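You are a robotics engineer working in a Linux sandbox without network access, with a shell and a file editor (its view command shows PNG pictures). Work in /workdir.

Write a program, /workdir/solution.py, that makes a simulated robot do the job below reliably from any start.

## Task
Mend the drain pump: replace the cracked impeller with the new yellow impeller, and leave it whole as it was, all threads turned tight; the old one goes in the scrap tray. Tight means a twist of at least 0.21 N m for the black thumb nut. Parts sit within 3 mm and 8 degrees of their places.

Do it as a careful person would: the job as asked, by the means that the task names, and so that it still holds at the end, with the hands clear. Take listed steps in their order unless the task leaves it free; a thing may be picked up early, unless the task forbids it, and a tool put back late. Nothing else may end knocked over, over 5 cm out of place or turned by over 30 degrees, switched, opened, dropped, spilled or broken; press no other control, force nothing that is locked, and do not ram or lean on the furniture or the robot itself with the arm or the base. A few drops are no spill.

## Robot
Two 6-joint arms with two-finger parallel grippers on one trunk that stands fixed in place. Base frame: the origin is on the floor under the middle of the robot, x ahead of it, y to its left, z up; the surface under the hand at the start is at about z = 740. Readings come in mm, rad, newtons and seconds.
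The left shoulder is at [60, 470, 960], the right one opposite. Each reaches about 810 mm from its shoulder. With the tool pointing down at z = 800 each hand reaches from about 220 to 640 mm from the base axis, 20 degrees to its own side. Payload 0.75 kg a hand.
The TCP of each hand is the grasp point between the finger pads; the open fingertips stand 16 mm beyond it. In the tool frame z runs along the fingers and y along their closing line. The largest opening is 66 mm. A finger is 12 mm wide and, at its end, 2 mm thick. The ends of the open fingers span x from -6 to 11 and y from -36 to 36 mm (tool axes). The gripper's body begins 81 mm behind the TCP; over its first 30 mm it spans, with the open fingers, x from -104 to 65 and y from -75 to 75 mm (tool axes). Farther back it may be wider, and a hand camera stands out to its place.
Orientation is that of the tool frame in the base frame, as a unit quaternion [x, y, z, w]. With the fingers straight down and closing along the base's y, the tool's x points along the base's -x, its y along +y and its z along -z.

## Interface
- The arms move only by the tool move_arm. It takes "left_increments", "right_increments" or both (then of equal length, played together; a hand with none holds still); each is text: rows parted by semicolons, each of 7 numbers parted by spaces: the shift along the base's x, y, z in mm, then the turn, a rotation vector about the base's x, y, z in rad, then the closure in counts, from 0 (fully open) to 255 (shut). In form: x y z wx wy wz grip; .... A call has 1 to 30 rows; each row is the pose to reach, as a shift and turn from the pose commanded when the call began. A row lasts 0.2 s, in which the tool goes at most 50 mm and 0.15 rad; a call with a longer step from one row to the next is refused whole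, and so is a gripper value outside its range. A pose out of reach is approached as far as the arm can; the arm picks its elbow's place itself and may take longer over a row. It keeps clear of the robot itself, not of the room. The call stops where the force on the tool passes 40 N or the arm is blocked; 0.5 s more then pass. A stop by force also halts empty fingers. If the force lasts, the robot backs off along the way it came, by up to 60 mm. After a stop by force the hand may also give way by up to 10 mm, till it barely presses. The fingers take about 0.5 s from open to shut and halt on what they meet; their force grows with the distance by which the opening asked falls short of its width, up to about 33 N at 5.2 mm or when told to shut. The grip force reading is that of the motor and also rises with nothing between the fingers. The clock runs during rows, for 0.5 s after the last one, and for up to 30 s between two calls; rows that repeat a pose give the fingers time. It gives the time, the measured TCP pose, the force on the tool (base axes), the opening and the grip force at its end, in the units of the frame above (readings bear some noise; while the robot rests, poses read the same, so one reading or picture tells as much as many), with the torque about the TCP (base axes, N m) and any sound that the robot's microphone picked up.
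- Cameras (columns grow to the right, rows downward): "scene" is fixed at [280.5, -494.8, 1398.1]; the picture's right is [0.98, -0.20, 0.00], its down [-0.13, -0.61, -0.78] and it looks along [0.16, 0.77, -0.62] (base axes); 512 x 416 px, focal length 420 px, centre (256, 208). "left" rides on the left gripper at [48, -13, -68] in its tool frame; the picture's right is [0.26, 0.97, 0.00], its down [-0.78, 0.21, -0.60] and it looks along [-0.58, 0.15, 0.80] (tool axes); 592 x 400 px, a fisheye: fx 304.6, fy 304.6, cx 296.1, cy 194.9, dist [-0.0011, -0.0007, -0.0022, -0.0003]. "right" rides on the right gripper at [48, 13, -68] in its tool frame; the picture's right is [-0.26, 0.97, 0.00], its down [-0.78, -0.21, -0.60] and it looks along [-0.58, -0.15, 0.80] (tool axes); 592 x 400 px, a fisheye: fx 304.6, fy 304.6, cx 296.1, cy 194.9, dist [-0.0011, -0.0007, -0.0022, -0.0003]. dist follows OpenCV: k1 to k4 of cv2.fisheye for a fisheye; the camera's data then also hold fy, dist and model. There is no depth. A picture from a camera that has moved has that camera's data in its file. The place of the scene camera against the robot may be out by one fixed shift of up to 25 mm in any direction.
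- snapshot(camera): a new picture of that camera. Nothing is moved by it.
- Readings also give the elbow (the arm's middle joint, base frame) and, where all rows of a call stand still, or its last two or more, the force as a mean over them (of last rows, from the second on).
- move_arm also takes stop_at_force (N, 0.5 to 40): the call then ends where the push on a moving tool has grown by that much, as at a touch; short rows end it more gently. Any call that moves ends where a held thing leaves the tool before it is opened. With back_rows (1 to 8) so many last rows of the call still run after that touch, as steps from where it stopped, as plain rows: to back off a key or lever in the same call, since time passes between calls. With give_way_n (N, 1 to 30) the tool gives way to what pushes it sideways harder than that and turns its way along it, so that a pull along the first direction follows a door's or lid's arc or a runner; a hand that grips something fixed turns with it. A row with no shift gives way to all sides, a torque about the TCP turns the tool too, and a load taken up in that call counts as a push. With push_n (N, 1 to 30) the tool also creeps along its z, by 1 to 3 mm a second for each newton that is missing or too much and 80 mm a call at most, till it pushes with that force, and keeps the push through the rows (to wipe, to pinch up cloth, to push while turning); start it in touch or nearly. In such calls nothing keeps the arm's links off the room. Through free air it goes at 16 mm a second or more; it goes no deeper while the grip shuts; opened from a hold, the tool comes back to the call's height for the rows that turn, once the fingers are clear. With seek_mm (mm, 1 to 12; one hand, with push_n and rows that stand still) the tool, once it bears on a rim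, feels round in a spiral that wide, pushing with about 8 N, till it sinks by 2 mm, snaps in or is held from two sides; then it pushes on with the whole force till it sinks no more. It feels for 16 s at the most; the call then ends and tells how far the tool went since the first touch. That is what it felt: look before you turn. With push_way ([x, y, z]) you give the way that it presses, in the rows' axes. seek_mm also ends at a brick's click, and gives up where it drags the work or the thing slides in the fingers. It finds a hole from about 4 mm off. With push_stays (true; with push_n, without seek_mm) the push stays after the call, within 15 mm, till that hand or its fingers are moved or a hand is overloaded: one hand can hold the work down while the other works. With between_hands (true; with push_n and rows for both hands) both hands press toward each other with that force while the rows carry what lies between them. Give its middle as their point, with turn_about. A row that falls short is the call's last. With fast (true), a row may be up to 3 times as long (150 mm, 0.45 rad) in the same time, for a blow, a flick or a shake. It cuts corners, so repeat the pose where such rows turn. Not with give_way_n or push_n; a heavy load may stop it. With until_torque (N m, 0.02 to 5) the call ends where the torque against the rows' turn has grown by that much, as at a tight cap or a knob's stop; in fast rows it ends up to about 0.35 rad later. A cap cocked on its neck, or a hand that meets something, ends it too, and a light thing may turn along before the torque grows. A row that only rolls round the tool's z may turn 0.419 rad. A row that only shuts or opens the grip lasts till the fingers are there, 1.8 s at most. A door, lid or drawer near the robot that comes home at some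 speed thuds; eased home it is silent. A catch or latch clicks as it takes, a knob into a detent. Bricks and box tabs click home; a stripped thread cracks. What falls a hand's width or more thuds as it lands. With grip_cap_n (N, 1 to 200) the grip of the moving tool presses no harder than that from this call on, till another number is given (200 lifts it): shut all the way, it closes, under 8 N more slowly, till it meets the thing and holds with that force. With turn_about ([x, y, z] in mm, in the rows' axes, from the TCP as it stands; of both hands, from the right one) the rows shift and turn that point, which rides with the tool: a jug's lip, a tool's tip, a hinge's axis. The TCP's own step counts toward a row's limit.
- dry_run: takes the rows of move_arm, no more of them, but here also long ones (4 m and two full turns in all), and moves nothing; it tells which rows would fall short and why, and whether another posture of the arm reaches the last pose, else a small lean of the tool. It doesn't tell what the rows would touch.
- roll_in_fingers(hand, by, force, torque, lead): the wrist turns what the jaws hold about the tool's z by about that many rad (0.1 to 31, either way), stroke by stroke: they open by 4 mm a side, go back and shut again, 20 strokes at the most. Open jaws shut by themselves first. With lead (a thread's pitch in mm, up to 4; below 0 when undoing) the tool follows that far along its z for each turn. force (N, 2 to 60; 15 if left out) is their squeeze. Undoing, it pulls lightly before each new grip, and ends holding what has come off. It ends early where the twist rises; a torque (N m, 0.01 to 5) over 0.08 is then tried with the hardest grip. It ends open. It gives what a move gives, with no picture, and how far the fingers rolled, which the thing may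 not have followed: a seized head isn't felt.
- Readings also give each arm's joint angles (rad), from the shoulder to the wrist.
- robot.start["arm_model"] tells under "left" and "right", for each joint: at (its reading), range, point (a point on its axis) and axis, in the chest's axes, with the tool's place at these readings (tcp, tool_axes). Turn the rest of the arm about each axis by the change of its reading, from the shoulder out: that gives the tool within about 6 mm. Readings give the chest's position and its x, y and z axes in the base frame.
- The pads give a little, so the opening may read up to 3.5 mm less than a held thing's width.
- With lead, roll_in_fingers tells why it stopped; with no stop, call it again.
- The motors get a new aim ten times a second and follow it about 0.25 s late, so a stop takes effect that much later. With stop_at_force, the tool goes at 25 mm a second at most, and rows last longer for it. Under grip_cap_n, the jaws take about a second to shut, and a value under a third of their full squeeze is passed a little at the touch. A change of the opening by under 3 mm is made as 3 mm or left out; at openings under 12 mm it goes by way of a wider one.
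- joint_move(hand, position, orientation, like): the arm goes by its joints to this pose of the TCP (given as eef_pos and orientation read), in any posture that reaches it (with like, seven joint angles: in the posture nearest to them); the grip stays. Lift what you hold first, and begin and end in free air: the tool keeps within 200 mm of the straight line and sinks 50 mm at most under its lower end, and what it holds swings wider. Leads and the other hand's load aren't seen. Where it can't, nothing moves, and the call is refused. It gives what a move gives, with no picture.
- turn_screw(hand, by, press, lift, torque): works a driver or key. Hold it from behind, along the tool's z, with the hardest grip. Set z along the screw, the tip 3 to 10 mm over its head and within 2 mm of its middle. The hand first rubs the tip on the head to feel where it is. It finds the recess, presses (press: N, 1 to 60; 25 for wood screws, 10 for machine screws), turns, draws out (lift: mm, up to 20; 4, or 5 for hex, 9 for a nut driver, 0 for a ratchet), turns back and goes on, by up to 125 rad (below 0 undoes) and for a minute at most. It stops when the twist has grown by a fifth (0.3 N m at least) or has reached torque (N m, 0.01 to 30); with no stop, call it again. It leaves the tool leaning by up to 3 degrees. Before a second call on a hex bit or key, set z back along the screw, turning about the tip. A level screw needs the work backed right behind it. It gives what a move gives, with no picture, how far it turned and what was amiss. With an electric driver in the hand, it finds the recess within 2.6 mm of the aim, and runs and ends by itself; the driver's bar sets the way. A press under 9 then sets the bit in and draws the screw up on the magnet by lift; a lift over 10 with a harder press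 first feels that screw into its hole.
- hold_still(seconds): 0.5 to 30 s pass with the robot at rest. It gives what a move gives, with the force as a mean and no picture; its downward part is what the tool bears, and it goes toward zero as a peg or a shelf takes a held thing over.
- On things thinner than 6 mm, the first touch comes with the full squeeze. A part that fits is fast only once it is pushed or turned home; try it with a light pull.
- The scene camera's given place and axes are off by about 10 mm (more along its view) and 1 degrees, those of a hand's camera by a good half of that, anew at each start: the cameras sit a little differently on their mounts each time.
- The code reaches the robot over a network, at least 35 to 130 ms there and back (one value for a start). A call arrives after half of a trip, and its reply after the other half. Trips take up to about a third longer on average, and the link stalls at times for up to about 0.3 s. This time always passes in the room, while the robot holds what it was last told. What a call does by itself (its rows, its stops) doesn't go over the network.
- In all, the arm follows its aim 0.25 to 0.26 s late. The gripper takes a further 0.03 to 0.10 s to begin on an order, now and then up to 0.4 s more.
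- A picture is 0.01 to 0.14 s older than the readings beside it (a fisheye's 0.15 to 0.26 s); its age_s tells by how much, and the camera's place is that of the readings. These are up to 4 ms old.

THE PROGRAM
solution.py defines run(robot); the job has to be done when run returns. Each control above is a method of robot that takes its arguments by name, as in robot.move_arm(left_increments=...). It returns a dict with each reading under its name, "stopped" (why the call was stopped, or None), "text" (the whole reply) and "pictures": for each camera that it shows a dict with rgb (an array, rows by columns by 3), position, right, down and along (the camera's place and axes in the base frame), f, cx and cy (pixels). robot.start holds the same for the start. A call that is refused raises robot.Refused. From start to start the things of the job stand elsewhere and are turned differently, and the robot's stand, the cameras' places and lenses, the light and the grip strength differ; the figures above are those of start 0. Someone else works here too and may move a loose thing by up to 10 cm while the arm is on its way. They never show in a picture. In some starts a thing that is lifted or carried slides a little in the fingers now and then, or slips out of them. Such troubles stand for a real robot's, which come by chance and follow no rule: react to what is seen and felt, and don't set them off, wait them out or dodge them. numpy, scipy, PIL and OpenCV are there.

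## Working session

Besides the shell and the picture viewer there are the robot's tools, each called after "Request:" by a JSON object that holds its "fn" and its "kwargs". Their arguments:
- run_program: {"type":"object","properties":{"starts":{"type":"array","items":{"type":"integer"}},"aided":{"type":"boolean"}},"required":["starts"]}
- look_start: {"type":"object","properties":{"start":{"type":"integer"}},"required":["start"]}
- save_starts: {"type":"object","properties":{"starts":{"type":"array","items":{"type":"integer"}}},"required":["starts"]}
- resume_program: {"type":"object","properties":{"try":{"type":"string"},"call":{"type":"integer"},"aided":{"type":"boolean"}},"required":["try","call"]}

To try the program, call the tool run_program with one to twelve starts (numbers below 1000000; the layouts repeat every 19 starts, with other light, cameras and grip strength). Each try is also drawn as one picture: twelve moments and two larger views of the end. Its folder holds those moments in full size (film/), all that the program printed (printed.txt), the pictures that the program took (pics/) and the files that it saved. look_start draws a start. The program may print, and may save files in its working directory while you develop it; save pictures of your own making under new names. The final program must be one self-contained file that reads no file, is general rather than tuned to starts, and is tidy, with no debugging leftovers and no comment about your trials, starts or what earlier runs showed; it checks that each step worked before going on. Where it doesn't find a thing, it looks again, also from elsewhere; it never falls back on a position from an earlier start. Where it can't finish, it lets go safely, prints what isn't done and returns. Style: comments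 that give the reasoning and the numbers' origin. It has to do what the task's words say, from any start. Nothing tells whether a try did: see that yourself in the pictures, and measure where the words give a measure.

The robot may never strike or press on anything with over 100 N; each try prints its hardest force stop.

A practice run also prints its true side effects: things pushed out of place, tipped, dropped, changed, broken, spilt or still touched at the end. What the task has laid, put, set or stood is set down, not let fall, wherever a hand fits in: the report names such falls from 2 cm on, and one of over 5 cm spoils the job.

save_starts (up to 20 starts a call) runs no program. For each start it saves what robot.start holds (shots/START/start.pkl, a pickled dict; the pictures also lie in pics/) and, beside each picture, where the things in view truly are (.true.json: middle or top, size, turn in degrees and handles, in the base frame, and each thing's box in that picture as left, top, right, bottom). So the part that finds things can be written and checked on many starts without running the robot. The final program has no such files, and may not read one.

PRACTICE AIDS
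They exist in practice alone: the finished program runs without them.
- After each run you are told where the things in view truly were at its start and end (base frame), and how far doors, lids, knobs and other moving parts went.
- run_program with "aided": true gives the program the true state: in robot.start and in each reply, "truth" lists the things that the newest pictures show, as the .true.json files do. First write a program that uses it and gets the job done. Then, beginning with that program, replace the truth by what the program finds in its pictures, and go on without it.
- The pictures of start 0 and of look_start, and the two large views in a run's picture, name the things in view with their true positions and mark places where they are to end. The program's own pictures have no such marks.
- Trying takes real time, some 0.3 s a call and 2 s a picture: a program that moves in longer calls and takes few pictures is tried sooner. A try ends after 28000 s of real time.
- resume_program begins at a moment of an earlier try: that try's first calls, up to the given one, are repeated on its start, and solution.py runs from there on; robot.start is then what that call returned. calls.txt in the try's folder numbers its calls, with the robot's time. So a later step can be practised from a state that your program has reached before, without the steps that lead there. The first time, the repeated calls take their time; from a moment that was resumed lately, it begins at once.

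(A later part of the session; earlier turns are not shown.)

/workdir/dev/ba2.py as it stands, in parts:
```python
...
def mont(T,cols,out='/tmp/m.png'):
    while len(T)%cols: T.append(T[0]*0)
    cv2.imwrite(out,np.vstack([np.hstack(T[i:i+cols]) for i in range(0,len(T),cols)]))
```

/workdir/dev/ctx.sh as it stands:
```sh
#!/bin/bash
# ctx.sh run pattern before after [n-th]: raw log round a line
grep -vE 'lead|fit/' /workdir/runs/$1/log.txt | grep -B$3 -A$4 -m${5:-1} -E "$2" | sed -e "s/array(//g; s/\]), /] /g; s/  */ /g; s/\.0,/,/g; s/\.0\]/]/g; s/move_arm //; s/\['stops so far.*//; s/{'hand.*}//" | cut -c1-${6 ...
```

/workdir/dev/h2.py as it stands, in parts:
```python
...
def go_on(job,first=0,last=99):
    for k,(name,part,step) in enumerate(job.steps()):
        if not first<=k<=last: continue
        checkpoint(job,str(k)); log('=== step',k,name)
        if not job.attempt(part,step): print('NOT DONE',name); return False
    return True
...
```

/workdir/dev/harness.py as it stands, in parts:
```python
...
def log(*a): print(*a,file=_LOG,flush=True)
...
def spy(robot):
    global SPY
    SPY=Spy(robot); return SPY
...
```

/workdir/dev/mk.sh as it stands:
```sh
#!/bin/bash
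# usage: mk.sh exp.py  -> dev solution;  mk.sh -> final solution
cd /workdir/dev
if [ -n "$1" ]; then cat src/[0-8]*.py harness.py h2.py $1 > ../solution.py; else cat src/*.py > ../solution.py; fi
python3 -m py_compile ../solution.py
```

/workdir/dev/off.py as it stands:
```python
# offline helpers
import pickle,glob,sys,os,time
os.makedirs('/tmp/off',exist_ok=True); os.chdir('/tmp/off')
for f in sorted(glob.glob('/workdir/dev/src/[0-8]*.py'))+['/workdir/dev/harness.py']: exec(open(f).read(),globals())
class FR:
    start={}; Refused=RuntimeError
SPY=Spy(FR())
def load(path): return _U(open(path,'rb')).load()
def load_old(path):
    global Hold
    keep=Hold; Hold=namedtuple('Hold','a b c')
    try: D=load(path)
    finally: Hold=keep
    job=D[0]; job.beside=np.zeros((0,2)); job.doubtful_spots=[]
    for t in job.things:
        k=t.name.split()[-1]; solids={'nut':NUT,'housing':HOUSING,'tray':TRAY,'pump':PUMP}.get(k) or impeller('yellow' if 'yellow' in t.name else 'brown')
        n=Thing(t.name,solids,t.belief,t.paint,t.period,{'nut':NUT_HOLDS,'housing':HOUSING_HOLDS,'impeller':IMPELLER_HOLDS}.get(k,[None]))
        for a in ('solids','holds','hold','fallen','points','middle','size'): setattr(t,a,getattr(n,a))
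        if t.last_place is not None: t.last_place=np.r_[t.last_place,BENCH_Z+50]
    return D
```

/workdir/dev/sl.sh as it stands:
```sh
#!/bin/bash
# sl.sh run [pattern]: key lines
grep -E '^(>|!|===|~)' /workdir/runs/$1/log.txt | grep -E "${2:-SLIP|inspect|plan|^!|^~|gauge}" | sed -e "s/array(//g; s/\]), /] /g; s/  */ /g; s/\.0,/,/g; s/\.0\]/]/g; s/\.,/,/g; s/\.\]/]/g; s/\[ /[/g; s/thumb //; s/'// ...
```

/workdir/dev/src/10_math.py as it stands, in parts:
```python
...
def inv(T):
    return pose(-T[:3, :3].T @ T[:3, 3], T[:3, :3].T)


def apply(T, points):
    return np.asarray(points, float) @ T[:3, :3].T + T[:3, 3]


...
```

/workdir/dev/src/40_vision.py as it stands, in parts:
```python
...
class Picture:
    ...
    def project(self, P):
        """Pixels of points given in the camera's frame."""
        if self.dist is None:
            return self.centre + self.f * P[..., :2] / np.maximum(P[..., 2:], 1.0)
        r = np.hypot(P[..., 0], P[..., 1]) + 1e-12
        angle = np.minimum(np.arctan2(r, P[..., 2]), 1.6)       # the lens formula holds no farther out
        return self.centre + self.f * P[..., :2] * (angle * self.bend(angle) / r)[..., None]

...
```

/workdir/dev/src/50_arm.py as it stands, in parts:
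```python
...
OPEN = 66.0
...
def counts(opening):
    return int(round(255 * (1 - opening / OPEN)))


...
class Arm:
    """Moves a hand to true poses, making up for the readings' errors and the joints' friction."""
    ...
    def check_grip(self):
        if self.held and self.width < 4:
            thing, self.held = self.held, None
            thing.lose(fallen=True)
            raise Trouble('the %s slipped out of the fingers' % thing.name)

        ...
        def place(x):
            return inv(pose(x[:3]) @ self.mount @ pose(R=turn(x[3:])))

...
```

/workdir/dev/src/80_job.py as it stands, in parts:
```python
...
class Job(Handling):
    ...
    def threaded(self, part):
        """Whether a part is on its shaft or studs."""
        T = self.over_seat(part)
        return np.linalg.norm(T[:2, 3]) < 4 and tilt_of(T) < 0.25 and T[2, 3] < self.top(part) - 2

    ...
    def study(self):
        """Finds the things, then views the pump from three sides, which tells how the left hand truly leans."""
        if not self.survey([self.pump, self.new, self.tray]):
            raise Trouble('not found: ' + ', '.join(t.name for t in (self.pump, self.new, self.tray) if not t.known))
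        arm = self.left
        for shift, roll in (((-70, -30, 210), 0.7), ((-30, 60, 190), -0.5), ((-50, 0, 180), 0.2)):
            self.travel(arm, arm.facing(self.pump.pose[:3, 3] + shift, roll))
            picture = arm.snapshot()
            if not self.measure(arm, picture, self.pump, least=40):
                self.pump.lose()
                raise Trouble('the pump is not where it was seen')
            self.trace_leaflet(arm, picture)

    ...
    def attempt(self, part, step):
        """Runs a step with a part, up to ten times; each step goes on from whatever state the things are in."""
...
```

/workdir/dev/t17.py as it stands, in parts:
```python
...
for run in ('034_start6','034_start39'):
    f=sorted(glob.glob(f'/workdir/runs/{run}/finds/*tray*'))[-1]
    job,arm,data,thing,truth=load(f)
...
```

```bash
cd /workdir/dev && for s in 6 39; do echo == $s; ./sl.sh 035_start$s 'inspect|^!|^~|gauge|seek|===|refind.*cracked' 190; done; for s in 33 13; do echo == $s;  ./sl.sh 035_start$s 'inspect|^!|^~|gauge|seek|refind.*cracked' 150; done
```

```text
== 6
=== step 0 get ready
=== step 1 find the things
=== step 2 take off the first nut
=== step 3 take off the second nut
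=== step 4 lift off the housing
=== step 5 scrap the cracked impeller
> #202 (0) refind right cracked impeller -> True ([345.8,3.3,740.1] -30,[(yellow im,[405,190,754],-60,0),(cracked i,[359,7,754],-119,0)])
> #206 (0) refind right cracked impeller -> True ([347.9,3.9,740.2] -29,[(yellow im,[405,190,754],-60,0),(cracked i,[359,7,754],-119,0)])
> #232 (0) refind right cracked impeller -> True ([583.8,-167.9,744.3] -81,[(yellow im,[405,190,754],-60,0),(cracked i,[592,-168,758],-171,0)])
=== step 6 fit the yellow impeller
> #237 (0) refind left yellow impeller -> True ([396.8,188.5,740.1] 30,[(yellow im,[405,190,754],-60,0),(cracked i,[592,-168,758],-171,0)])
> #241 (0) refind left yellow impeller -> True ([396.4,188.9,740.4] 29,[(yellow im,[405,190,754],-60,0),(cracked i,[592,-168,758],-171,0)])
> #284 (5) gauge yellow impeller -> 0.0
=== step 7 put the housing back
! #301 451s in travel left : the pump housing slipped out of the fingers
> #318 (9) inspect pump housing -> True ([389,457,759] ([387,455,759] 0),[(pump hous,[406,463,768],-63,0)])
> #318 (14) seek pump housing -> 
> #358 (4) gauge pump housing -> 0.2
=== step 8 screw on the first nut
> #453 (4) gauge first nut -> 0.0
=== step 9 screw on the second nut
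! #475 685s in put_on second nut 6.0 12.0 2.9: the second thumb nut has slid in the fingers
> #599 (4) gauge second nut -> 0.0
== 39
=== step 0 get ready
=== step 1 find the things
=== step 2 take off the first nut
=== step 3 take off the second nut
=== step 4 lift off the housing
! #177 299s in look left: the pump housing slipped out of the fingers
> #196 (9) inspect pump housing -> True ([397,466,759] ([394,463,759] 0),[(pump hous,[400,474,768],-65,0)])
> #196 (14) seek pump housing -> 
=== step 5 scrap the cracked impeller
> #234 (0) refind right cracked impeller -> True ([312.8,14.2,740. ] -34,[(yellow im,[352,189,754],-167,0),(cracked i,[315,18,754],-123,0)])
> #238 (0) refind right cracked impeller -> True ([312.8,13.8,740.1] -34,[(yellow im,[352,189,754],-167,0),(cracked i,[315,18,754],-123,0)])
> #270 (0) refind right cracked impeller -> True ([473.3,-31.4,744.2] -19,[(yellow im,[352,189,754],-167,0),(cracked i,[473,-26,758],-109,0)])
=== step 6 fit the yellow impeller
> #275 (0) refind left yellow impeller -> True ([354.6,186.4,740. ] 12,[(yellow im,[352,189,754],-167,0),(cracked i,[473,-26,758],-109,0)])
> #279 (0) refind left yellow impeller -> True ([354. ,186.7,740.2] 12,[(yellow im,[352,189,754],-167,0),(cracked i,[473,-26,758],-109,0)])
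> #316 (5) gauge yellow impeller -> 0.0
=== step 7 put the housing back
> #359 (4) gauge pump housing -> 0.2
=== step 8 screw on the first nut
> #459 (4) gauge first nut -> 0.0
=== step 9 screw on the second nut
> #555 (4) gauge second nut -> 0.0
== 33
> #221 (0) refind right cracked impeller -> True ([282.3,-46.3,740.1] -28,[(yellow im,[379,22,754],25,0),(cracked i,[293,-45,754],-118,0)])
> #225 (0) refind right cracked impeller -> True ([282.9,-45.9,740.2] -28,[(yellow im,[379,22,754],25,0),(cracked i,[293,-45,754],-118,0)])
> #254 (0) refind right cracked impeller -> True ([540.4,-97.3,744.3] -51,[(yellow im,[379,22,754],25,0),(cracked i,[546,-98,758],-142,0)])
> #259 (0) refind left yellow impeller -> True ([372.7,23.4,740. ] 26,[(yellow im,[379,22,754],25,0),(cracked i,[546,-98,758],-142,0)])
> #263 (0) refind left yellow impeller -> True ([372.1,23.8,740.3] 26,[(yellow im,[379,22,754],25,0),(cracked i,[546,-98,758],-142,0)])
> #303 (4) gauge yellow impeller -> 0.0
> #351 (4) gauge pump housing -> 0.2
> #478 (4) gauge first nut -> 0.3
> #581 (4) gauge second nut -> 0.0
== 13
> #203 (0) refind left cracked impeller -> True ([410.8,3.4,744.2] -59,[(yellow im,[391,279,754],-39,0),(cracked i,[416,8,758],-148,0)])
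> #249 (5) gauge yellow impeller -> 0.0
> #300 (4) gauge pump housing -> 0.3
> #401 (4) gauge first nut -> 0.0
> #501 (4) gauge second nut -> 0.0
```

```bash
cd /workdir/dev && ./ctx.sh 035_start6 '^! #475' 32 14 1 190; echo; ./ctx.sh 035_start39 'left the tool' 12 14 1 230
```

```text
> #457 (1) travel left -> 
 #458 666.1 l p[395, 304.3, 790.5] w42.0 g0.1 F[-0.8, 0.6, 1] T[-0.05, -0.03, 0.04] 
 meas pump change [-0.89 0.35 -0.41] [ 0. -0.03 -0.03] at [532.76 193.33 739.65] [ 0.1 -0.29 -0.53]
> #460 (2) look left -> 
 meas second thumb nut change [ 1.14 -0.23 0.04] [-0. 0.01 -3.33] at [385.93 303.33 739.99] [0.01 0.02 8.64]
> #460 (0) refind left second thumb nut -> True ([385.9, 303.3, 740. ] 9, [('black thu', [528, 254, 856], -172, 0), ('black thu', [394, 308, 748], 39, 0)])
> plan left cost 0.0 hold 0 lean 0 inhand 0 [ 0.5 0.5 2. -0. 0.6 0.1] 0.1s
 #461 668.8 l p[393.5, 304.6, 763.6] w42.0 g0.0 F[0.8, -0.4, 3.7] T[0.1, 0.06, -0.14] 
 meas pump change [-0.56 0.25 -0.76] [ 0.03 -0.03 -0.03] at [532.76 193.29 739.66] [ 0.11 -0.29 -0.55]
> #463 (2) look left -> 
 meas second thumb nut change [0.29 0.01 0.3 ] [ 0. 0.02 -0.54] at [385.56 303.49 739.8 ] [0.02 0.05 9.18]
 #464 671.0 l p[392.9, 303.7, 763] w42.0 g0.1 F[-1.8, -0.4, 2.6] T[0.04, 0.02, -0.05] 
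 #465 671.9 l p[394.2, 303.7, 762.8] w42.0 g0.1 F[0.3, 0, 3] T[0.06, 0.11, -0.03] 
> #465 (2) settle -> [-0.3 0.2 -0.8]
 #466 672.9 l p[394, 304.4, 762.8] w26.8 g33.2 F[-2.4, 1.3, 0.9] T[-0.04, -0.06, -0.01] 
> #466 (6) grip left second thumb nut -> 
 #467 674.0 l p[392.6, 304.7, 786.6] w26.8 g32.5 F[0.2, -0.7, -4.6] T[-0.01, -0.08, 0.06] 
 meas second thumb nut change [ 0.19 -0.01 0.66] [0.04 0.2 0.1 ] at [384.19 303.59 763.72] [-0.11 0.54 9.22] in hand [ 0.13 -0.01 23.41] [ -0.11 0.52 -29.5 ]
 meas pump change [-0.21 0.1 0.09] [ 0.01 0.02 -0. ] at [532.76 193.28 739.67] [ 0.11 -0.28 -0.55]
> #469 (2) look left -> ('second thumb nut', 'local', [ 0.1, -0. , 23.4] [ -0., 1., -30.] 'rel', [-137.7, 162.9, -83.4] [('black thu', [528, 254, 856], -172, 0), ('black thu', [393, 308, 773
> #469 (16) pick second thumb nut -> 
 #470 681.7 l p[529, 139.9, 912.8] w26.0 g33.1 F[-10.7, 9.1, -1.8] T[-0.09, -0.07, -0.06] 
> #470 (1) travel left -> 
 meas second thumb nut FAILED
 meas second thumb nut FAILED
 meas second thumb nut change [-0.07 0.04 2.33] [0.15 0.38 1.93] at [521.62 137.3 887.26] [ -1.17 0.22 155.22] in hand [ 0.05 0.03 25.74] [ -0.07 0.93 -27.57]
 meas pump change [0.33 0.51 0.44] [-0.1 0.02 -0.02] at [532.76 193.27 739.67] [ 0.11 -0.28 -0.56]
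> #472 (2) look left -> ('second thumb nut', 'local', [ 0.1, 0. , 25.7] [ -0., 1., -28.] 'rel', [ 2.1, -1.4, 40.1] [('black thu', [528, 254, 856], -172, 0), ('black thu', [530, 144, 896], 17
 #473 684.3 l p[527.7, 141.1, 892.2] w26.0 g32.7 F[3.6, -2.2, 1.7] T[0.07, 0.06, -0.03] 
 meas second thumb nut change [ 0.12 -0.03 -0.06] [0.06 0.23 0.08] at [520.11 139. 866.71] [ -0.64 -0.33 157.16] in hand [ 0.17 0. 25.68] [ -0.07 1.17 -27.49]
 meas pump change [0.15 0.41 0.13] [-0.05 0.02 -0.01] at [532.76 193.27 739.67] [ 0.11 -0.28 -0.56]
> #475 (2) look left -> ('second thumb nut', 'local', [ 0.2, 0. , 25.7] [ -0., 1., -27.] 'rel', [ 0.6, 0.1, 19.3] [('black thu', [528, 254, 856], -172, 0), ('black thu', [528, 146, 876], 175
! #475 685s in put_on second thumb nut 6.0 12.0 2.9: the second thumb nut has slid in the fingers
 #476 686.9 l p[527.7, 140, 892.8] w26.0 g32.9 F[3.7, -2.3, -0.6] T[0.11, 0.05, 0.06] 
 #477 688.2 l p[528.7, 139.9, 934.5] w26.0 g32.6 F[-10.3, 7.4, -2.4] T[-0.02, -0.11, 0.09] 
 #478 692.4 l p[392.2, 210.4, 811.2] w26.0 g32.4 F[1.1, 0.6, 2.6] T[0.06, 0.05, -0.02] 
> #478 (1) travel left -> 
 meas second thumb nut change [ 0.04 -0. -0.08] [ 0.08 0.3 -0.07] at [384.09 210.28 785.61] [ -0.19 0.32 149.51] in hand [ 0.21 -0. 25.61] [ -0.07 1.49 -27.55]
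 meas pump change [ 0.08 -0.15 -0.02] [ 0.01 0.01 -0.01] at [532.76 193.26 739.67] [ 0.11 -0.28 -0.56]
> #480 (2) look left -> ('second thumb nut', 'local', [ 0.2, -0. , 25.6] [ -0., 1., -28.] 'rel', [-136.8, 69.7, -61.4] [('black thu', [528, 254, 856], -172, 0), ('black thu', [392, 216, 795]
 #481 694.8 l p[392.3, 210.1, 785.6] w26.0 g33.3 F[1.7, -0.9, 2.6] T[0.06, 0.12, -0.02] 
 #482 695.8 l p[392.5, 209, 773.2] w26.0 g33.1 F[0.8, -0.7, 2.5] T[0.06, 0.06, 0.03] 
 #483 697.1 l p[392.1, 209.1, 769] w26.0 g32.9 F[0.5, 0.7, 2.6] T[0.08, 0.08, 0.03] 
 #484 698.5 l p[391.2, 209.9, 764.7] w26.0 g33.3 F[-2.7, 1.1, 3.2] T[0.12, 0.13, 0.09] 
 #485 699.9 l p[392.4, 209.2, 764.4] w26.0 g33.2 F[-4.7, 4.1, 12.5] T[0.3, 0.16, 0.06] 
> #485 (3) slide -18.1 7.0 -> False ([-5.23, 3.98, 13.22] [384.8, 209.6, 765. ]))
 #486 701.2 l p[392.9, 208.5, 764.6] w26.0 g32.9 F[-0.8, -0.2, 3.5] T[-0.01, -0.12, 0.03] 

 #169 286.1 l p[542.1, 201.6, 879.1] w28.9 g33.1 F[6, -2.5, -3.1] T[0.03, 0.07, -0.09] 
 #170 287.4 l p[542.1, 201.6, 887.4] w28.9 g32.9 F[-0.6, 0.1, -5] T[-0.01, -0.09, -0.02] 
 #171 288.8 l p[542, 201.7, 897.6] w28.9 g32.9 F[-1.4, 1.1, -3.5] T[0.05, -0.05, 0.01] 
 #172 290.1 l p[541.4, 201.8, 906.4] w28.9 g33.1 F[-0.2, -0.4, -4.6] T[0.03, -0.08, 0] 
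 #173 291.5 l p[542.4, 201.7, 914.4] w28.9 g33.0 F[2.1, -0.6, -2.6] T[-0.05, 0.03, -0.01] 
 #174 292.9 l p[541.5, 202.1, 918.2] w28.9 g33.0 F[-4.4, 2.7, -4.1] T[0.02, -0.05, 0.03] 
> #174 (6) slide 49.0 36.0 -> True ([-4.75, 2.77, -3.86] [543. , 192.5, 918.6]))
 #175 293.8 l p[541.8, 201.7, 931.9] w28.9 g33.3 F[-3.6, 1.6, -3.7] T[-0.01, -0.09, 0] 
> #175 (18) take_off pump housing -> 
 #176 298.0 l p[391.6, 468.6, 837.6] w29.5 g0.1 F[1.1, -0.2, 2.8] T[-0.02, 0.04, -0.05] 
> #176 (1) travel left -> 
! #177 299s in look left: the pump housing slipped out of the fingers
 #178 299.9 l p[392.2, 468.5, 837] w0.0 g25.6 F[1.4, -0.3, 0.4] T[0.04, 0.08, 0.04] stopped in row 1 (left hand): the held thing left the tool; the commanded pose is now the measured one ['stopped in row 1 (left hand): the held th
 #179 300.7 joint_move l  p[392, 468.5, 837] w0.0 g25.0 F[0.8, -0.2, -0.6] T[0.04, -0.09, -0.01] 
 #180 302.0 l p[392, 468.5, 837] w0.0 g26.0 F[-0.5, 0, 0.1] T[0.04, -0.09, -0.03] 
 #181 303.2 l p[392, 468.4, 837] w18.0 g0.1 F[0.3, -0.3, 0] T[0.03, -0.05, -0.02] 
 #182 304.5 l p[390, 469.1, 870.8] w18.0 g0.0 F[-1.1, 0.1, -4.5] T[-0.03, -0.04, 0.03] 
 #184 309.9 l p[393.2, 469.5, 967.2] w18.0 g0.1 F[-6.4, 0.1, -1.2] T[0.02, -0.01, 0.08] 
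> #184 (1) travel left -> 
 #185 310.8 l p[392.7, 469.5, 967.2] w65.8 g0.1 F[-4, -1.3, -1.6] T[0.02, -0.1, 0.05] 
 meas pump change [-1.21 0.44 -0.33] [-0.03 -0.06 -0.06] at [543.33 192.74 740. ] [ 0.08 -0.15 -0.92]
> #187 (2) look left -> 
 #188 316.2 l p[363.8, 539.3, 905.5] w65.8 g0.0 F[1.7, -0.6, 2.6] T[-0.07, 0.02, 0.11] 
> #188 (1) travel left -> 
 meas pump change [-0.78 0.34 -1.29] [-0.04 -0.13 -0.02] at [543.04 191.87 740. ] [ 0.1 -0.2 -1.06]
> #190 (2) look left -> 
 #191 321.2 l p[317.1, 470.9, 904.1] w65.8 g0.0 F[4.8, 0.4, 0.3] T[0.06, 0.07, -0.06] 
```

```bash
cd /workdir/dev && cat > slips.py <<'EOF'
# practice only: lets go of what is carried at random moments
RATE,MOST=0.02,2
_slip=dict(n=0,rng=None)
_pl2=Arm.play
def _p2(self,aims,grip=None):
    rng=_slip['rng']
    if rng is not None and self.held and grip is None and len(aims)>8 and _slip['n']<MOST and rng.random()<RATE*len(aims):
        k=rng.integers(len(aims)-4)+1; _pl2(self,aims[:k]); thing=self.held
        if thing.place[2]>815 and not JOB.threaded(thing):
            _slip['n']+=1
            log('> SLIP',thing.name,thing.place.round())
            self.held=None
            try:
                _pl2(self,aims[k:k+3],counts(min(OPEN,self.width+4))); _pl2(self,[self.aim],255); k+=3
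            finally: self.held=thing
            self.check_grip()
        _pl2(self,aims[k:])
        return
    _pl2(self,aims,grip)
Arm.play=_p2
def seed(robot): _slip['rng']=np.random.default_rng(int(abs(robot.start['left_eef_pos'][0]*10+robot.start['left_force'][0]*1000)))
def run(robot):
    global JOB
    robot=spy(robot); JOB=job=Job(robot); seed(robot)
    _slip['n']=0
    ok=True
    first=_slip['rng'].integers(2,9)
    for k in range(10):
        globals()['RATE']=0.03 if k>=first else 0
        ok=ok and go_on(job,k,k)
    if not ok: job.attempt(None,job.release)
    job.attempt(None,job.withdraw); print('done' if ok else 'FAILED',SPY.n)
EOF
./mk.sh slips.py
```

```text
(no output)
```

Request:
{"fn": "run_program", "kwargs": {"starts": [0,2,3,4,5,7], "aided": true}}

```text
start 0: the program ran to its end; ended at 903 s after 620 calls; force stops 0; side effects: none; picture: runs/036_start0/film.png
truly, at the start (base frame, mm): yellow impeller middle [388.0, 189.0, 754.0], turned 108.0 degrees; pump housing middle [556.0, 250.0, 846.0], turned -90.0 degrees; black thumb nut middle [528.0, 304.0, 856.0], turned -90.0 degrees; black thumb nut middle [528.0, 196.0, 856.0], turned -90.0 degrees; drain scrap top [448.0, -67.0, 744.0], turned -57.0 degrees; scrap tray middle [448.0, -67.0, 755.0], turned -57.0 degrees
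truly, at the end (base frame, mm): pump housing middle [556.0, 250.0, 846.0], turned -90.0 degrees; black thumb nut middle [528.0, 304.0, 856.0], turned -173.0 degrees; black thumb nut middle [528.0, 196.0, 856.0], turned 167.0 degrees; cracked impeller middle [448.0, -66.0, 758.0], turned -149.0 degrees; drain scrap top [448.0, -67.0, 744.0], turned -57.0 degrees; scrap tray middle [448.0, -67.0, 755.0], turned -57.0 degrees
Trouble: the pump housing slipped out of the fingers
Trouble: the yellow impeller slipped out of the fingers
done 620

start 2: the program ran to its end; ended at 910 s after 637 calls; force stops 0; side effects: none; picture: runs/036_start2/film.png
truly, at the start (base frame, mm): yellow impeller middle [619.0, 124.0, 754.0], turned -129.0 degrees; pump housing middle [506.0, 200.0, 846.0], turned -90.0 degrees; black thumb nut middle [478.0, 254.0, 856.0], turned -90.0 degrees; black thumb nut middle [478.0, 146.0, 856.0], turned -90.0 degrees; drain scrap top [460.0, -163.0, 744.0], turned -117.0 degrees; scrap tray middle [460.0, -163.0, 755.0], turned -117.0 degrees
truly, at the end (base frame, mm): pump housing middle [507.0, 200.0, 846.0], turned -90.0 degrees; black thumb nut middle [478.0, 254.0, 856.0], turned 170.0 degrees; black thumb nut middle [478.0, 146.0, 856.0], turned 167.0 degrees; cracked impeller middle [459.0, -166.0, 758.0], turned 171.0 degrees; drain scrap top [460.0, -163.0, 744.0], turned -117.0 degrees; scrap tray middle [460.0, -163.0, 755.0], turned -117.0 degrees
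Trouble: the first thumb nut slipped out of the fingers
Trouble: the first thumb nut slipped out of the fingers
done 637

start 3: the program ran to its end; ended at 1491 s after 844 calls; force stops 0; side effects: none; picture: runs/036_start3/film.png
truly, at the start (base frame, mm): yellow impeller middle [355.0, 121.0, 754.0], turned 161.0 degrees; pump housing middle [506.0, 150.0, 846.0], turned -90.0 degrees; black thumb nut middle [478.0, 204.0, 856.0], turned -90.0 degrees; black thumb nut middle [478.0, 96.0, 856.0], turned -90.0 degrees; cracked impeller middle [490.0, 150.0, 836.0], turned -90.0 degrees; drain scrap top [402.0, -120.0, 744.0], turned 48.0 degrees; scrap tray middle [402.0, -120.0, 755.0], turned 48.0 degrees
truly, at the end (base frame, mm): yellow impeller middle [490.0, 150.0, 836.0], turned 0.0 degrees; pump housing middle [507.0, 150.0, 846.0], turned -90.0 degrees; black thumb nut middle [468.0, 250.0, 748.0], turned 129.0 degrees; black thumb nut middle [340.0, 237.0, 748.0], turned 28.0 degrees; cracked impeller middle [405.0, -119.0, 758.0], turned -136.0 degrees; drain scrap top [402.0, -120.0, 744.0], turned 48.0 degrees; scrap tray middle [402.0, -120.0, 755.0], turned 48.0 degrees
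Trouble: the first thumb nut slipped out of the fingers
Trouble: the views of the first thumb nut do not agree
Trouble: the views of the first thumb nut do not agree
Trouble: the views of the first thumb nut do not agree
Trouble: the views of the first thumb nut do not agree
Trouble: the views of the first thumb nut do not agree
Trouble: the views of the first thumb nut do not agree
Trouble: the views of the first thumb nut do not agree
Trouble: the first thumb nut is not between the fingers
Trouble: the views of the first thumb nut do not agree
NOT DONE screw on the first nut
FAILED 844

start 4: the program ran to its end; ended at 991 s after 656 calls; force stops 0; side effects: none; picture: runs/036_start4/film.png
truly, at the start (base frame, mm): yellow impeller middle [367.0, 51.0, 754.0], turned 63.0 degrees; pump housing middle [506.0, 200.0, 846.0], turned -90.0 degrees; black thumb nut middle [478.0, 254.0, 856.0], turned -90.0 degrees; black thumb nut middle [478.0, 146.0, 856.0], turned -90.0 degrees; drain scrap top [428.0, -159.0, 744.0], turned -90.0 degrees; scrap tray middle [428.0, -159.0, 755.0], turned -90.0 degrees
truly, at the end (base frame, mm): pump housing middle [506.0, 200.0, 846.0], turned -90.0 degrees; black thumb nut middle [478.0, 254.0, 856.0], turned -127.0 degrees; black thumb nut middle [478.0, 146.0, 856.0], turned 127.0 degrees; cracked impeller middle [430.0, -159.0, 758.0], turned -94.0 degrees; drain scrap top [428.0, -159.0, 744.0], turned -90.0 degrees; scrap tray middle [428.0, -159.0, 755.0], turned -90.0 degrees
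Trouble: the first thumb nut slipped out of the fingers
Trouble: the first thumb nut slipped out of the fingers
done 656

start 5: the program ran to its end; ended at 1289 s after 743 calls; force stops 0; side effects: none; picture: runs/036_start5/film.png
truly, at the start (base frame, mm): yellow impeller middle [311.0, 147.0, 754.0], turned -126.0 degrees; pump housing middle [506.0, 150.0, 846.0], turned -90.0 degrees; black thumb nut middle [478.0, 204.0, 856.0], turned -90.0 degrees; black thumb nut middle [478.0, 96.0, 856.0], turned -90.0 degrees; drain scrap top [395.0, -93.0, 744.0], turned -87.0 degrees; scrap tray middle [395.0, -93.0, 755.0], turned -87.0 degrees
truly, at the end (base frame, mm): yellow impeller middle [206.0, 197.0, 754.0], turned 108.0 degrees; pump housing middle [362.0, 427.0, 768.0], turned -56.0 degrees; black thumb nut middle [485.0, 332.0, 748.0], turned 22.0 degrees; black thumb nut middle [335.0, 255.0, 748.0], turned 10.0 degrees; cracked impeller middle [395.0, -93.0, 758.0], turned -86.0 degrees; drain scrap top [395.0, -93.0, 744.0], turned -87.0 degrees; scrap tray middle [395.0, -93.0, 755.0], turned -87.0 degrees
Trouble: the yellow impeller slipped out of the fingers
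Trouble: a pose was out of reach
Trouble: a pose was out of reach
Trouble: a pose was out of reach
Trouble: a pose was out of reach
Trouble: a pose was out of reach
Trouble: a pose was out of reach
Trouble: a pose was out of reach
Trouble: a pose was out of reach
Trouble: a pose was out of reach
NOT DONE fit the yellow impeller
FAILED 743

start 7: the program ran to its end; ended at 1808 s after 916 calls; force stops 0; side effects: none; picture: runs/036_start7/film.png
truly, at the start (base frame, mm): yellow impeller middle [557.0, -29.0, 754.0], turned 6.0 degrees; pump housing middle [506.0, 200.0, 846.0], turned -90.0 degrees; black thumb nut middle [478.0, 254.0, 856.0], turned -90.0 degrees; black thumb nut middle [478.0, 146.0, 856.0], turned -90.0 degrees; drain scrap top [433.0, -166.0, 744.0], turned -87.0 degrees; scrap tray middle [433.0, -166.0, 755.0], turned -87.0 degrees
truly, at the end (base frame, mm): yellow impeller middle [557.0, -29.0, 754.0], turned 6.0 degrees; pump housing middle [246.0, 147.0, 762.0], turned 37.0 degrees; black thumb nut middle [476.0, 354.0, 748.0], turned 44.0 degrees; black thumb nut middle [340.0, 206.0, 748.0], turned 21.0 degrees; cracked impeller middle [490.0, 200.0, 836.0], turned -90.0 degrees; drain scrap top [433.0, -166.0, 744.0], turned -87.0 degrees; scrap tray middle [433.0, -166.0, 755.0], turned -87.0 degrees
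Trouble: the first thumb nut slipped out of the fingers
Trouble: the pump housing slipped out of the fingers
Trouble: the pump housing is nowhere to be seen
Trouble: the pump housing is nowhere to be seen
Trouble: the pump housing is nowhere to be seen
Trouble: the pump housing is nowhere to be seen
Trouble: the pump housing is nowhere to be seen
Trouble: the pump housing is nowhere to be seen
Trouble: the pump housing is nowhere to be seen
Trouble: the pump housing is nowhere to be seen
Trouble: the pump housing is nowhere to be seen
NOT DONE lift off the housing
FAILED 916
```

```bash
cd /workdir/dev && for s in 0 2 4; do echo == $s; ./sl.sh 036_start$s 'SLIP|inspect|^!|^~' 150; done; echo == 3; ./sl.sh 036_start3 'SLIP|inspect|^!|^~|plan|refind' 150 | awk '/SLIP/{f=1} f' | head -24; echo == 5;  ./sl.sh 036_start5 'SLIP|inspect|^!|^~|plan|refind' 150 | awk '/SLIP/{f=1} f' | head -10;  echo == 7;  ./sl.sh 036_start7 'SLIP|inspect|^!|^~' 150 | head -14
```

```text
== 0
> SLIP pump housing [416. 382. 903]
! #178 285s in travel left : the pump housing slipped out of the fingers
> #195 (9) inspect pump housing -> True ([412,386,759] ([409,385,759] 0),[(pump hous,[426,389,768],-75,0)])
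> SLIP yellow impeller [496. 232. 876]
~ #279 moved yellow impeller [271. 93. 756] 41.0 -> [269. 91. 754] 50.0 0 since 278
! #279 427s in travel left : the yellow impeller slipped out of the fingers
> #296 (9) inspect yellow impeller -> False ([521,244,818] False,[(yellow im,[269,91,754],50,0),(cracked i,[448,-66,758],-149,0)])
> #308 (9) inspect yellow impeller -> False ([503,262,750] False,[(yellow im,[269,91,754],50,0),(cracked i,[448,-66,758],-149,0)])
> #320 (9) inspect yellow impeller -> True ([270,101,750] ([267,91,750] 0),[(yellow im,[269,91,754],50,0),(cracked i,[448,-66,758],-149,0)])
== 2
> SLIP first nut [480. 390. 870]
! #378 548s in travel left : the first nut slipped out of the fingers
> #395 (9) inspect first nut -> True ([482,393,746] ([479,390,750] 0),[(black thu,[482,387,748],44,0),(black thu,[346,205,748],21,0)])
> SLIP first nut [477. 301. 900]
! #412 600s in travel left : the first nut slipped out of the fingers
> #429 (9) inspect first nut -> True ([478,405,746] ([475,403,750] 0),[(black thu,[478,399,748],19,0),(black thu,[346,205,748],21,0)])
== 4
> SLIP first nut [474. 353. 900]
! #355 527s in travel left : the first nut slipped out of the fingers
> #374 (11) inspect first nut -> False ([486,-104,746] False,[(black thu,[415,549,754],-57,90),(black thu,[330,213,748],-9,0)])
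> #384 (10) inspect first nut -> True ([421,555,746] ([416,550,755] 91),[(black thu,[415,549,754],-57,90),(black thu,[330,213,748],-9,0)])
> #425 (9) inspect first nut -> False ([520,282,746] False,[(black thu,[414,557,748],40,0),(black thu,[330,213,748],-9,0)])
> #434 (9) inspect first nut -> True ([416,558,746] ([413,556,750] 0),[(black thu,[414,557,748],40,0),(black thu,[330,213,748],-9,0)])
> SLIP first nut [436. 437. 899]
! #448 695s in travel left : the first nut slipped out of the fingers
> #465 (9) inspect first nut -> True ([439,439,746] ([436,438,750] 0),[(black thu,[437,439,748],87,0),(black thu,[330,213,748],-9,0)])
== 3
> SLIP first nut [478. 241. 899]
! #346 514s in travel left : the first nut slipped out of the fingers
> #363 (9) inspect first nut -> False ([444,-49,746] False,[(black thu,[468,250,748],129,0),(black thu,[340,237,748],28,0)])
> #373 (10) inspect first nut -> False ([558,203,746] False,[(black thu,[468,250,748],129,0),(black thu,[340,237,748],28,0)])
> #382 (9) inspect first nut -> True ([483,252,746] ([468,256,750] 0),[(black thu,[468,250,748],129,0),(black thu,[340,237,748],28,0)])
> #385 (0) refind left first nut -> True ([468.5,255.3,740. ] -91,[(black thu,[468,250,748],129,0),(black thu,[340,237,748],28,0)])
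> plan left cost 4.5 hold 0 lean 20 inhand 20 [0.3 0.6 1.7 0.6 0.7 -1.6] 3.0s
> #389 (0) refind left first nut -> False [(black thu,[468,250,748],129,0),(black thu,[340,237,748],28,0)]
> #393 (0) refind left first nut -> True ([468.9,255.5,740. ] 2,[(black thu,[468,250,748],129,0),(black thu,[340,237,748],28,0)])
> plan left cost 4.5 hold 0 lean 20 inhand 20 [0.3 0.6 1.7 0.6 0.7 -1.6] 2.6s
> #397 (0) refind left first nut -> False [(black thu,[468,250,748],129,0),(black thu,[340,237,748],28,0)]
> #401 (0) refind left first nut -> True ([469.1,255.7,740. ] 3,[(black thu,[468,250,748],129,0),(black thu,[340,237,748],28,0)])
> plan left cost 4.6 hold 0 lean 20 inhand 20 [0.3 0.6 1.7 0.6 0.7 -1.5] 3.2s
> #405 (0) refind left first nut -> False [(black thu,[468,250,748],129,0),(black thu,[340,237,748],28,0)]
> #409 (0) refind left first nut -> True ([469.5,256. ,740. ] 2,[(black thu,[468,250,748],129,0),(black thu,[340,237,748],28,0)])
> plan left cost 4.5 hold 0 lean 20 inhand 20 [0.3 0.6 1.7 0.6 0.7 -1.6] 2.1s
> #413 (0) refind left first nut -> False [(black thu,[468,250,748],129,0),(black thu,[340,237,748],28,0)]
> #417 (0) refind left first nut -> True ([469.8,256.1,740. ] 1,[(black thu,[468,250,748],129,0),(black thu,[340,237,748],28,0)])
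> plan left cost 4.5 hold 0 lean 20 inhand 20 [0.3 0.6 1.7 0.6 0.7 -1.6] 2.5s
> #421 (0) refind left first nut -> False [(black thu,[468,250,748],129,0),(black thu,[340,237,748],28,0)]
> #425 (0) refind left first nut -> True ([470.1,256.3,740. ] 0,[(black thu,[468,250,748],129,0),(black thu,[340,237,748],28,0)])
> plan left cost 4.5 hold 0 lean 20 inhand 20 [0.3 0.6 1.7 0.6 0.7 -1.6] 1.8s
> #429 (0) refind left first nut -> False [(black thu,[468,250,748],129,0),(black thu,[340,237,748],28,0)]
> #433 (0) refind left first nut -> True ([470.3,256.4,740. ] 1,[(black thu,[468,250,748],129,0),(black thu,[340,237,748],28,0)])
== 5
> SLIP yellow impeller [480. 153. 875]
! #254 405s in travel left : the yellow impeller slipped out of the fingers
> #271 (9) inspect yellow impeller -> False ([497,152,818] False,[(yellow im,[206,197,754],108,0),(cracked i,[395,-93,758],-86,0)])
> #283 (9) inspect yellow impeller -> False ([456,157,750] False,[(yellow im,[206,197,754],108,0),(cracked i,[395,-93,758],-86,0)])
! #320 522s in travel left : a pose was out of reach
> #335 (9) inspect yellow impeller -> False ([497,152,818] False,[(yellow im,[206,197,754],108,0),(cracked i,[395,-93,758],-86,0)])
> #347 (9) inspect yellow impeller -> False ([456,156,750] False,[(yellow im,[206,197,754],108,0),(cracked i,[395,-93,758],-86,0)])
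! #355 589s in travel left : a pose was out of reach
> #370 (9) inspect yellow impeller -> False ([497,152,818] False,[(yellow im,[206,197,754],108,0),(cracked i,[395,-93,758],-86,0)])
> #382 (9) inspect yellow impeller -> False ([456,156,750] False,[(yellow im,[206,197,754],108,0),(cracked i,[395,-93,758],-86,0)])
== 7
> SLIP first nut [477. 358. 891]
! #93 153s in travel left : the first nut slipped out of the fingers
> #110 (9) inspect first nut -> True ([480,361,746] ([477,358,750] 0),[(black thu,[476,354,748],44,0),(black thu,[478,146,856],-90,0)])
> SLIP pump housing [432. 254. 903]
~ #182 moved pump housing [240. 154. 764] 44.0 -> [246. 147. 762] 37.0 133 since 181
! #182 318s in travel left : the pump housing slipped out of the fingers
> #199 (9) inspect pump housing -> False ([370,307,818] False,[(pump hous,[246,147,762],37,133)])
> #214 (9) inspect pump housing -> False ([256,156,759] False,[(pump hous,[246,147,762],37,133)])
> #227 (9) inspect pump housing -> False ([289,-470,759] False,[(pump hous,[246,147,762],37,133)])
> #252 (9) inspect pump housing -> False ([391,-476,759] False,[(pump hous,[246,147,762],37,133)])
! #265 485s in seek pump housing: the pump housing is nowhere to be seen
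> #280 (9) inspect pump housing -> False ([370,307,818] False,[(pump hous,[246,147,762],37,133)])
> #295 (9) inspect pump housing -> False ([256,156,759] False,[(pump hous,[246,147,762],37,133)])
> #308 (9) inspect pump housing -> False ([282,-472,759] False,[(pump hous,[246,147,762],37,133)])
```

```bash
cd /workdir/dev && cat mont.py | head -20; ./ctx.sh 036_start3 '^> #389 .*refind' 12 0 1 170; ./ctx.sh 036_start5 '^! #320' 9 0 1 260; ./ctx.sh 036_start7 '^> #214 .*inspect' 24 0 1 150; ls ../runs/036_start7/pics | head -3
```

```text
import sys
from PIL import Image, ImageDraw
out=sys.argv[1]; cols=int(sys.argv[2]); sc=float(sys.argv[3]); fs=sys.argv[4:]
ims=[Image.open(f).convert('RGB') for f in fs]
w=int(max(i.width for i in ims)*sc); h=int(max(i.height for i in ims)*sc)
W=Image.new('RGB',(w*cols,h*((len(ims)+cols-1)//cols)))
for k,i in enumerate(ims):
    i=i.resize((int(i.width*sc),int(i.height*sc)),Image.LANCZOS)
    ImageDraw.Draw(i).text((4,4),'/'.join(fs[k].split('/')[-2:]),fill=(255,0,255))
    W.paste(i,((k%cols)*w,(k//cols)*h))
W.save(out)
> #385 (2) look left -> 
 meas first thumb nut change [-0.42 -0.41 -0.02] [-0. 0. -0.25] at [468.52 255.33 740.01] [ -0. 0. -90.72]
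> #385 (0) refind left first thumb nut -> True ([468.5, 255.3, 740. ] -91, [('black thu', [468, 250, 748], 129, 0), ('black thu', [340, 237, 748], 28, 0)])
> plan left cost 4.5 hold 0 lean 20 inhand 20 [ 0.3 0.6 1.7 0.6 0.7 -1.6] 3.0s
 #386 602.0 l p[471.7, 256.2, 795.9] w66.0 g0.0 F[0.9, -1.4, 2.5] T[0.06, 0.05, -0.02] 
> #386 (1) travel left -> 
 #387 603.0 l p[471.9, 256.9, 794.9] w42.0 g0.1 F[-1.3, 0.5, -0.5] T[0.01, 0.06, -0.05] 
 meas pump change [-0.56 -0.15 0.12] [ 0.01 0. -0.03] at [491.1 154.3 739.79] [-0.26 -0.13 0.17]
> #389 (2) look left -> 
 meas first thumb nut FAILED
 meas first thumb nut FAILED
> #389 (0) find left first thumb nut -> False [('black thu', [468, 250, 748], 129, 0), ('black thu', [340, 237, 748], 28, 0)]
> #389 (0) refind left first thumb nut -> False [('black thu', [468, 250, 748], 129, 0), ('black thu', [340, 237, 748], 28, 0)]
 meas pump change [-0.24 -0.52 0.2 ] [ 0.03 -0.01 0.04] at [495.83 151.57 739.86] [ 0.02 -0.15 -0.23]
> #314 (2) look left -> 
 #315 517.4 l p[239.9, 233.6, 864.8] w66.0 g0.1 F[1.7, -1.8, 2.5] T[0, 0.06, -0.07] 
 #316 518.1 l p[239.4, 234.7, 841.4] w66.0 g0.1 F[0.6, -0.4, 2.8] T[0.09, 0.06, -0.09] 
> #316 (2) travel left -> 
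 meas pump change [ 0.64 0.91 -1.91] [-0.2 0.07 -0.04] at [495.77 151.66 739.87] [ 0.01 -0.16 -0.22]
> #318 (2) look left -> 
 #319 521.5 l p[214.2, 237.9, 842.1] w66.0 g0.0 F[3.8, -4.4, -2.1] T[0.07, 0.05, -0.11] ["left hand out of reach, approached as far as the arm can: row 8 (row 8: the arm would meet the robot's body; short by 3.0 mm and 0.07 rad)"]
 #320 522.3 joint_move l  p[214.4, 237.2, 842] w66.0 g0.0 F[1.6, -2.9, -0.7] T[0.1, 0.03, -0.03] 
! #320 522s in travel left : a pose was out of reach
> #197 (1) travel left -> 
 meas pump change [-0.69 -0.26 0.02] [ 0.01 -0.1 -0. ] at [490.69 202.02 740. ] [-0.05 -0.14 -0.2 ]
> #199 (2) look left -> 
> #199 (9) inspect pump housing -> False ([370., 307., 818.] False, [('pump hous', [246, 147, 762], 37, 133)])
 #200 348.2 l p[431.1, 109.1, 1028.5] w66.0 g0.1 F[-9.7, 9.1, -4.9] T[-0.06, -0.1, 0.07] 
> #200 (1) travel left -> 
 meas pump change [0.02 0.16 0.24] [-0.01 0.01 0.03] at [490.67 201.99 740. ] [-0.05 -0.15 -0.21]
> #202 (2) look left -> 
 #203 352.9 l p[265.6, 198.8, 1029.9] w66.0 g0.0 F[5.6, -4.4, 2.2] T[0.11, 0.05, -0.07] 
> #203 (1) travel left -> 
 meas pump change [-0.4 -0.26 0.03] [-0. -0.04 0.03] at [490.65 201.87 740. ] [-0.05 -0.15 -0.22]
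> #205 (2) look left -> 
 #206 360.5 l p[297.9, 213.5, 904.5] w66.0 g0.0 F[1, -1.6, 2.9] T[0.06, 0.01, -0.02] 
> #206 (1) travel left -> 
 meas pump change [ 0.12 1.36 -0.53] [-0.15 0.05 0.01] at [490.56 201.81 740. ] [-0.06 -0.16 -0.19]
> #208 (2) look left -> 
 #209 365.8 l p[214.5, 215.9, 904.8] w66.0 g0.2 F[5.1, -4.7, -1.2] T[0, 0.06, -0.05] 
> #209 (1) travel left -> 
 meas pump change [-0.26 0.83 -1.26] [-0.13 -0.08 -0.02] at [490.61 201.87 740. ] [-0.08 -0.18 -0.18]
> #211 (2) look left -> 
 #212 371.1 l p[180.9, 143.2, 903] w66.0 g0.0 F[-1.9, 5.7, -1.2] T[-0.05, -0.08, -0.06] 
> #212 (1) travel left -> 
 meas pump change [-0.63 -0.35 -0.27] [-0.02 -0.04 0.05] at [490.64 201.69 740. ] [-0.09 -0.18 -0.19]
> #214 (2) look left -> 
> #214 (9) inspect pump housing -> False ([256., 156., 759.] False, [('pump hous', [246, 147, 762], 37, 133)])
000_left.json
000_left.png
000_right.json
```

```bash
cd /workdir/dev && cat > pic.py <<'EOF'
# pic.py out cols scale run:call ...  -> montage of the pictures taken at these calls
import sys,re,glob,subprocess
fs=[]
for a in sys.argv[4:]:
    run,calls=a.split(':'); d='/workdir/runs/'+run
    snaps=[int(l.split()[0].strip('#:.')) for l in open(d+'/calls.txt') if 'snapshot' in l]
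    pics=sorted((p for p in glob.glob(d+'/pics/*.png') if not p.split('/')[-1].startswith('000')),key=lambda p:int(p.split('/')[-1].split('_')[0]))
    for c in calls.split(','):
        hit=[p for p in pics if int(p.split('/')[-1].split('_')[0])==int(c)]
        fs+=hit or [pics[snaps.index(int(c))]]
subprocess.run(['python3','/workdir/dev/mont.py',*sys.argv[1:4],*fs])
EOF
ls ../runs/036_start7/pics | sed -n 7,16p | tr '\n' ' '; grep snapshot ../runs/036_start7/calls.txt | head -3
```

```text
007_right.json 007_right.png 011_right.json 011_right.png 014_right.json 014_right.png 019_right.json 019_right.png 023_right.json 023_right.png 6 8.4 s snapshot
9 10.7 s snapshot
12 13.3 s snapshot
```

```bash
cd /workdir/dev && sed -i 's/hit=\[p for p in pics if .*/hit=[]/' pic.py && python3 pic.py /tmp/m.png 3 0.75 036_start7:208,211,214 036_start3:385,389 036_start5:318 && ls ../runs/036_start3/fit | grep -E '^0389'
```

```text
0389_115.jpg
0389_116.jpg
0389_117.jpg
0389_118.jpg
0389_119.jpg
```

View /tmp/m.png

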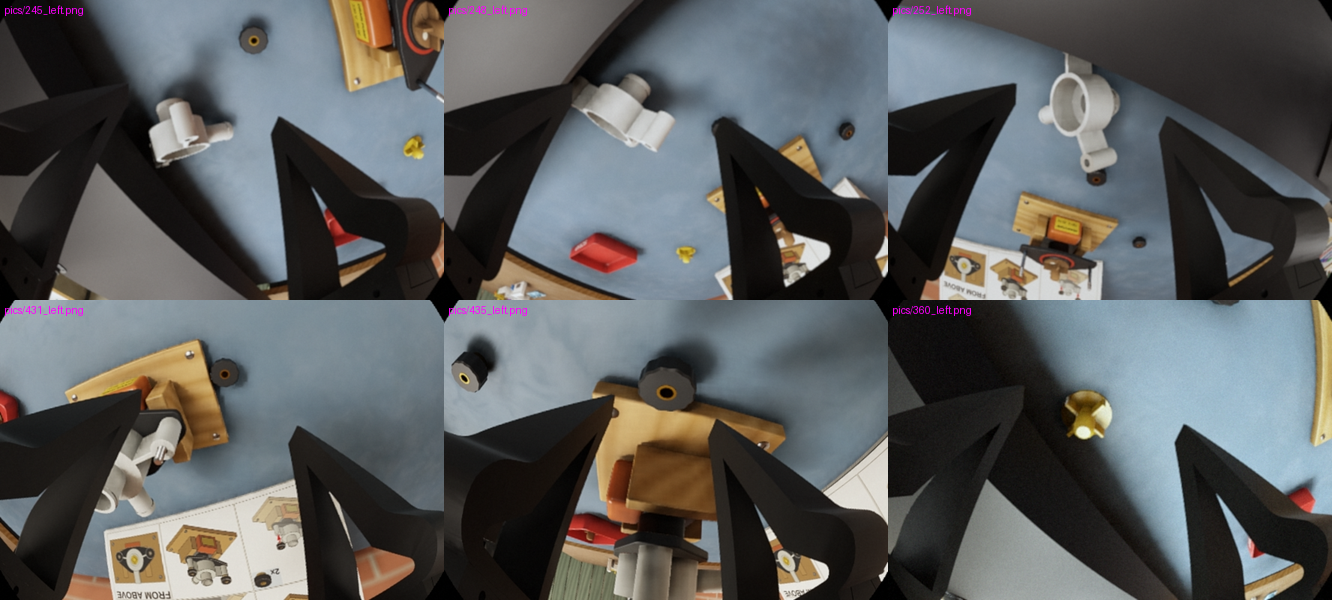

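```bash
cd /workdir/dev && grep -E 'fit/0389' ../runs/036_start3/log.txt; python3 - <<'EOF'
from PIL import Image
a=Image.open('/workdir/runs/036_start3/fit/0389_116.jpg').crop((380,80,800,400)); b=Image.open('/workdir/runs/036_start3/fit/0389_117.jpg').crop((380,80,800,400))
s=Image.open('/workdir/start0/pics/000_scene.png')
import glob
f=sorted(glob.glob('/workdir/runs/036_start7/film/*'))
print(f[-3:])
c=Image.open(f[-1]).convert('RGB'); c=c.resize((int(c.width*416/c.height),416))
W=Image.new('RGB',(1100,740)); W.paste(a,(0,0)); W.paste(b,(420,0)); W.paste(s,(0,322)); W.paste(c,(512,322)); W.save('/tmp/m.png')
EOF
```

```text
    fit/0389_115 share 0.71 n 133 surprise 1.2
    fit/0389_116 share 0.55 n 40 surprise 0.4
    fit/0389_117 share 0.53 n 39 surprise 0.4
    fit/0389_118 share 0.51 n 38 surprise 1.6
    fit/0389_119 share 0.38 n 10 surprise 0.7
['/workdir/runs/036_start7/film/09_1235s.png', '/workdir/runs/036_start7/film/10_1519s.png', '/workdir/runs/036_start7/film/11_1808s.png']
```

View /tmp/m.png

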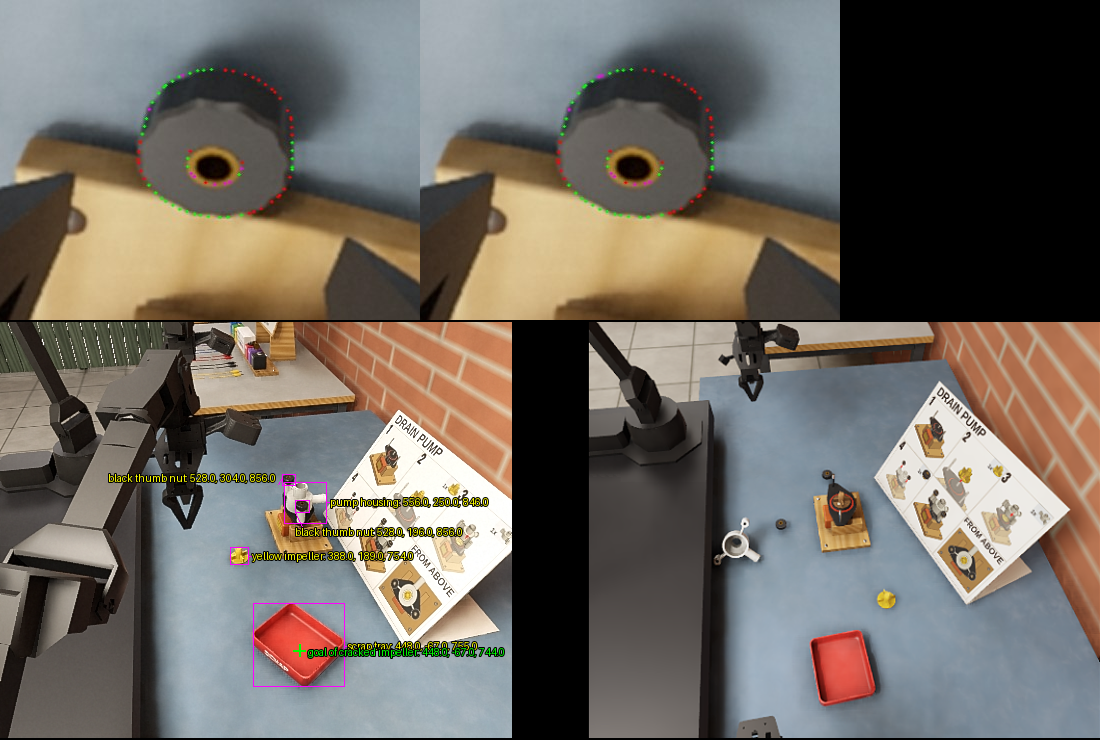

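```bash
cd /workdir/dev && cat > t18.py <<'EOF'
exec(open('/workdir/dev/off.py').read())
import json
from PIL import Image
def pic(p):
    d=json.load(open(p+'.json')); d['rgb']=np.array(Image.open(p+'.png').convert('RGB'))
    if 'f' not in d: print(d.keys())
    return Picture(d)
ims=[]
for p in ['/workdir/runs/036_start5/pics/360_left','/workdir/runs/036_start7/pics/245_left','/workdir/runs/036_start7/pics/252_left','/workdir/runs/036_start7/pics/000_scene']:
    P=pic(p); im=((P.data['rgb']/255)**0.5*255).astype(np.uint8).copy()
    for x,z,c in ((160,740,(255,0,0)),(180,740,(255,255,0)),(160,800,(0,255,0)),(160,830,(0,255,255))):
        pts=np.array([(x,y,z) for y in np.arange(-600,601,10)]); uv=P.project(apply(inv(P.given),pts))
        for u in uv: cv2.circle(im,tuple(u.round().astype(int)),1,c,-1)
    ims.append(cv2.resize(im,(592,400)))
Image.fromarray(np.vstack([np.hstack(ims[:2]),np.hstack(ims[2:])])).save('/tmp/m.png')
EOF
python3 t18.py
```

```text
(no output)
```

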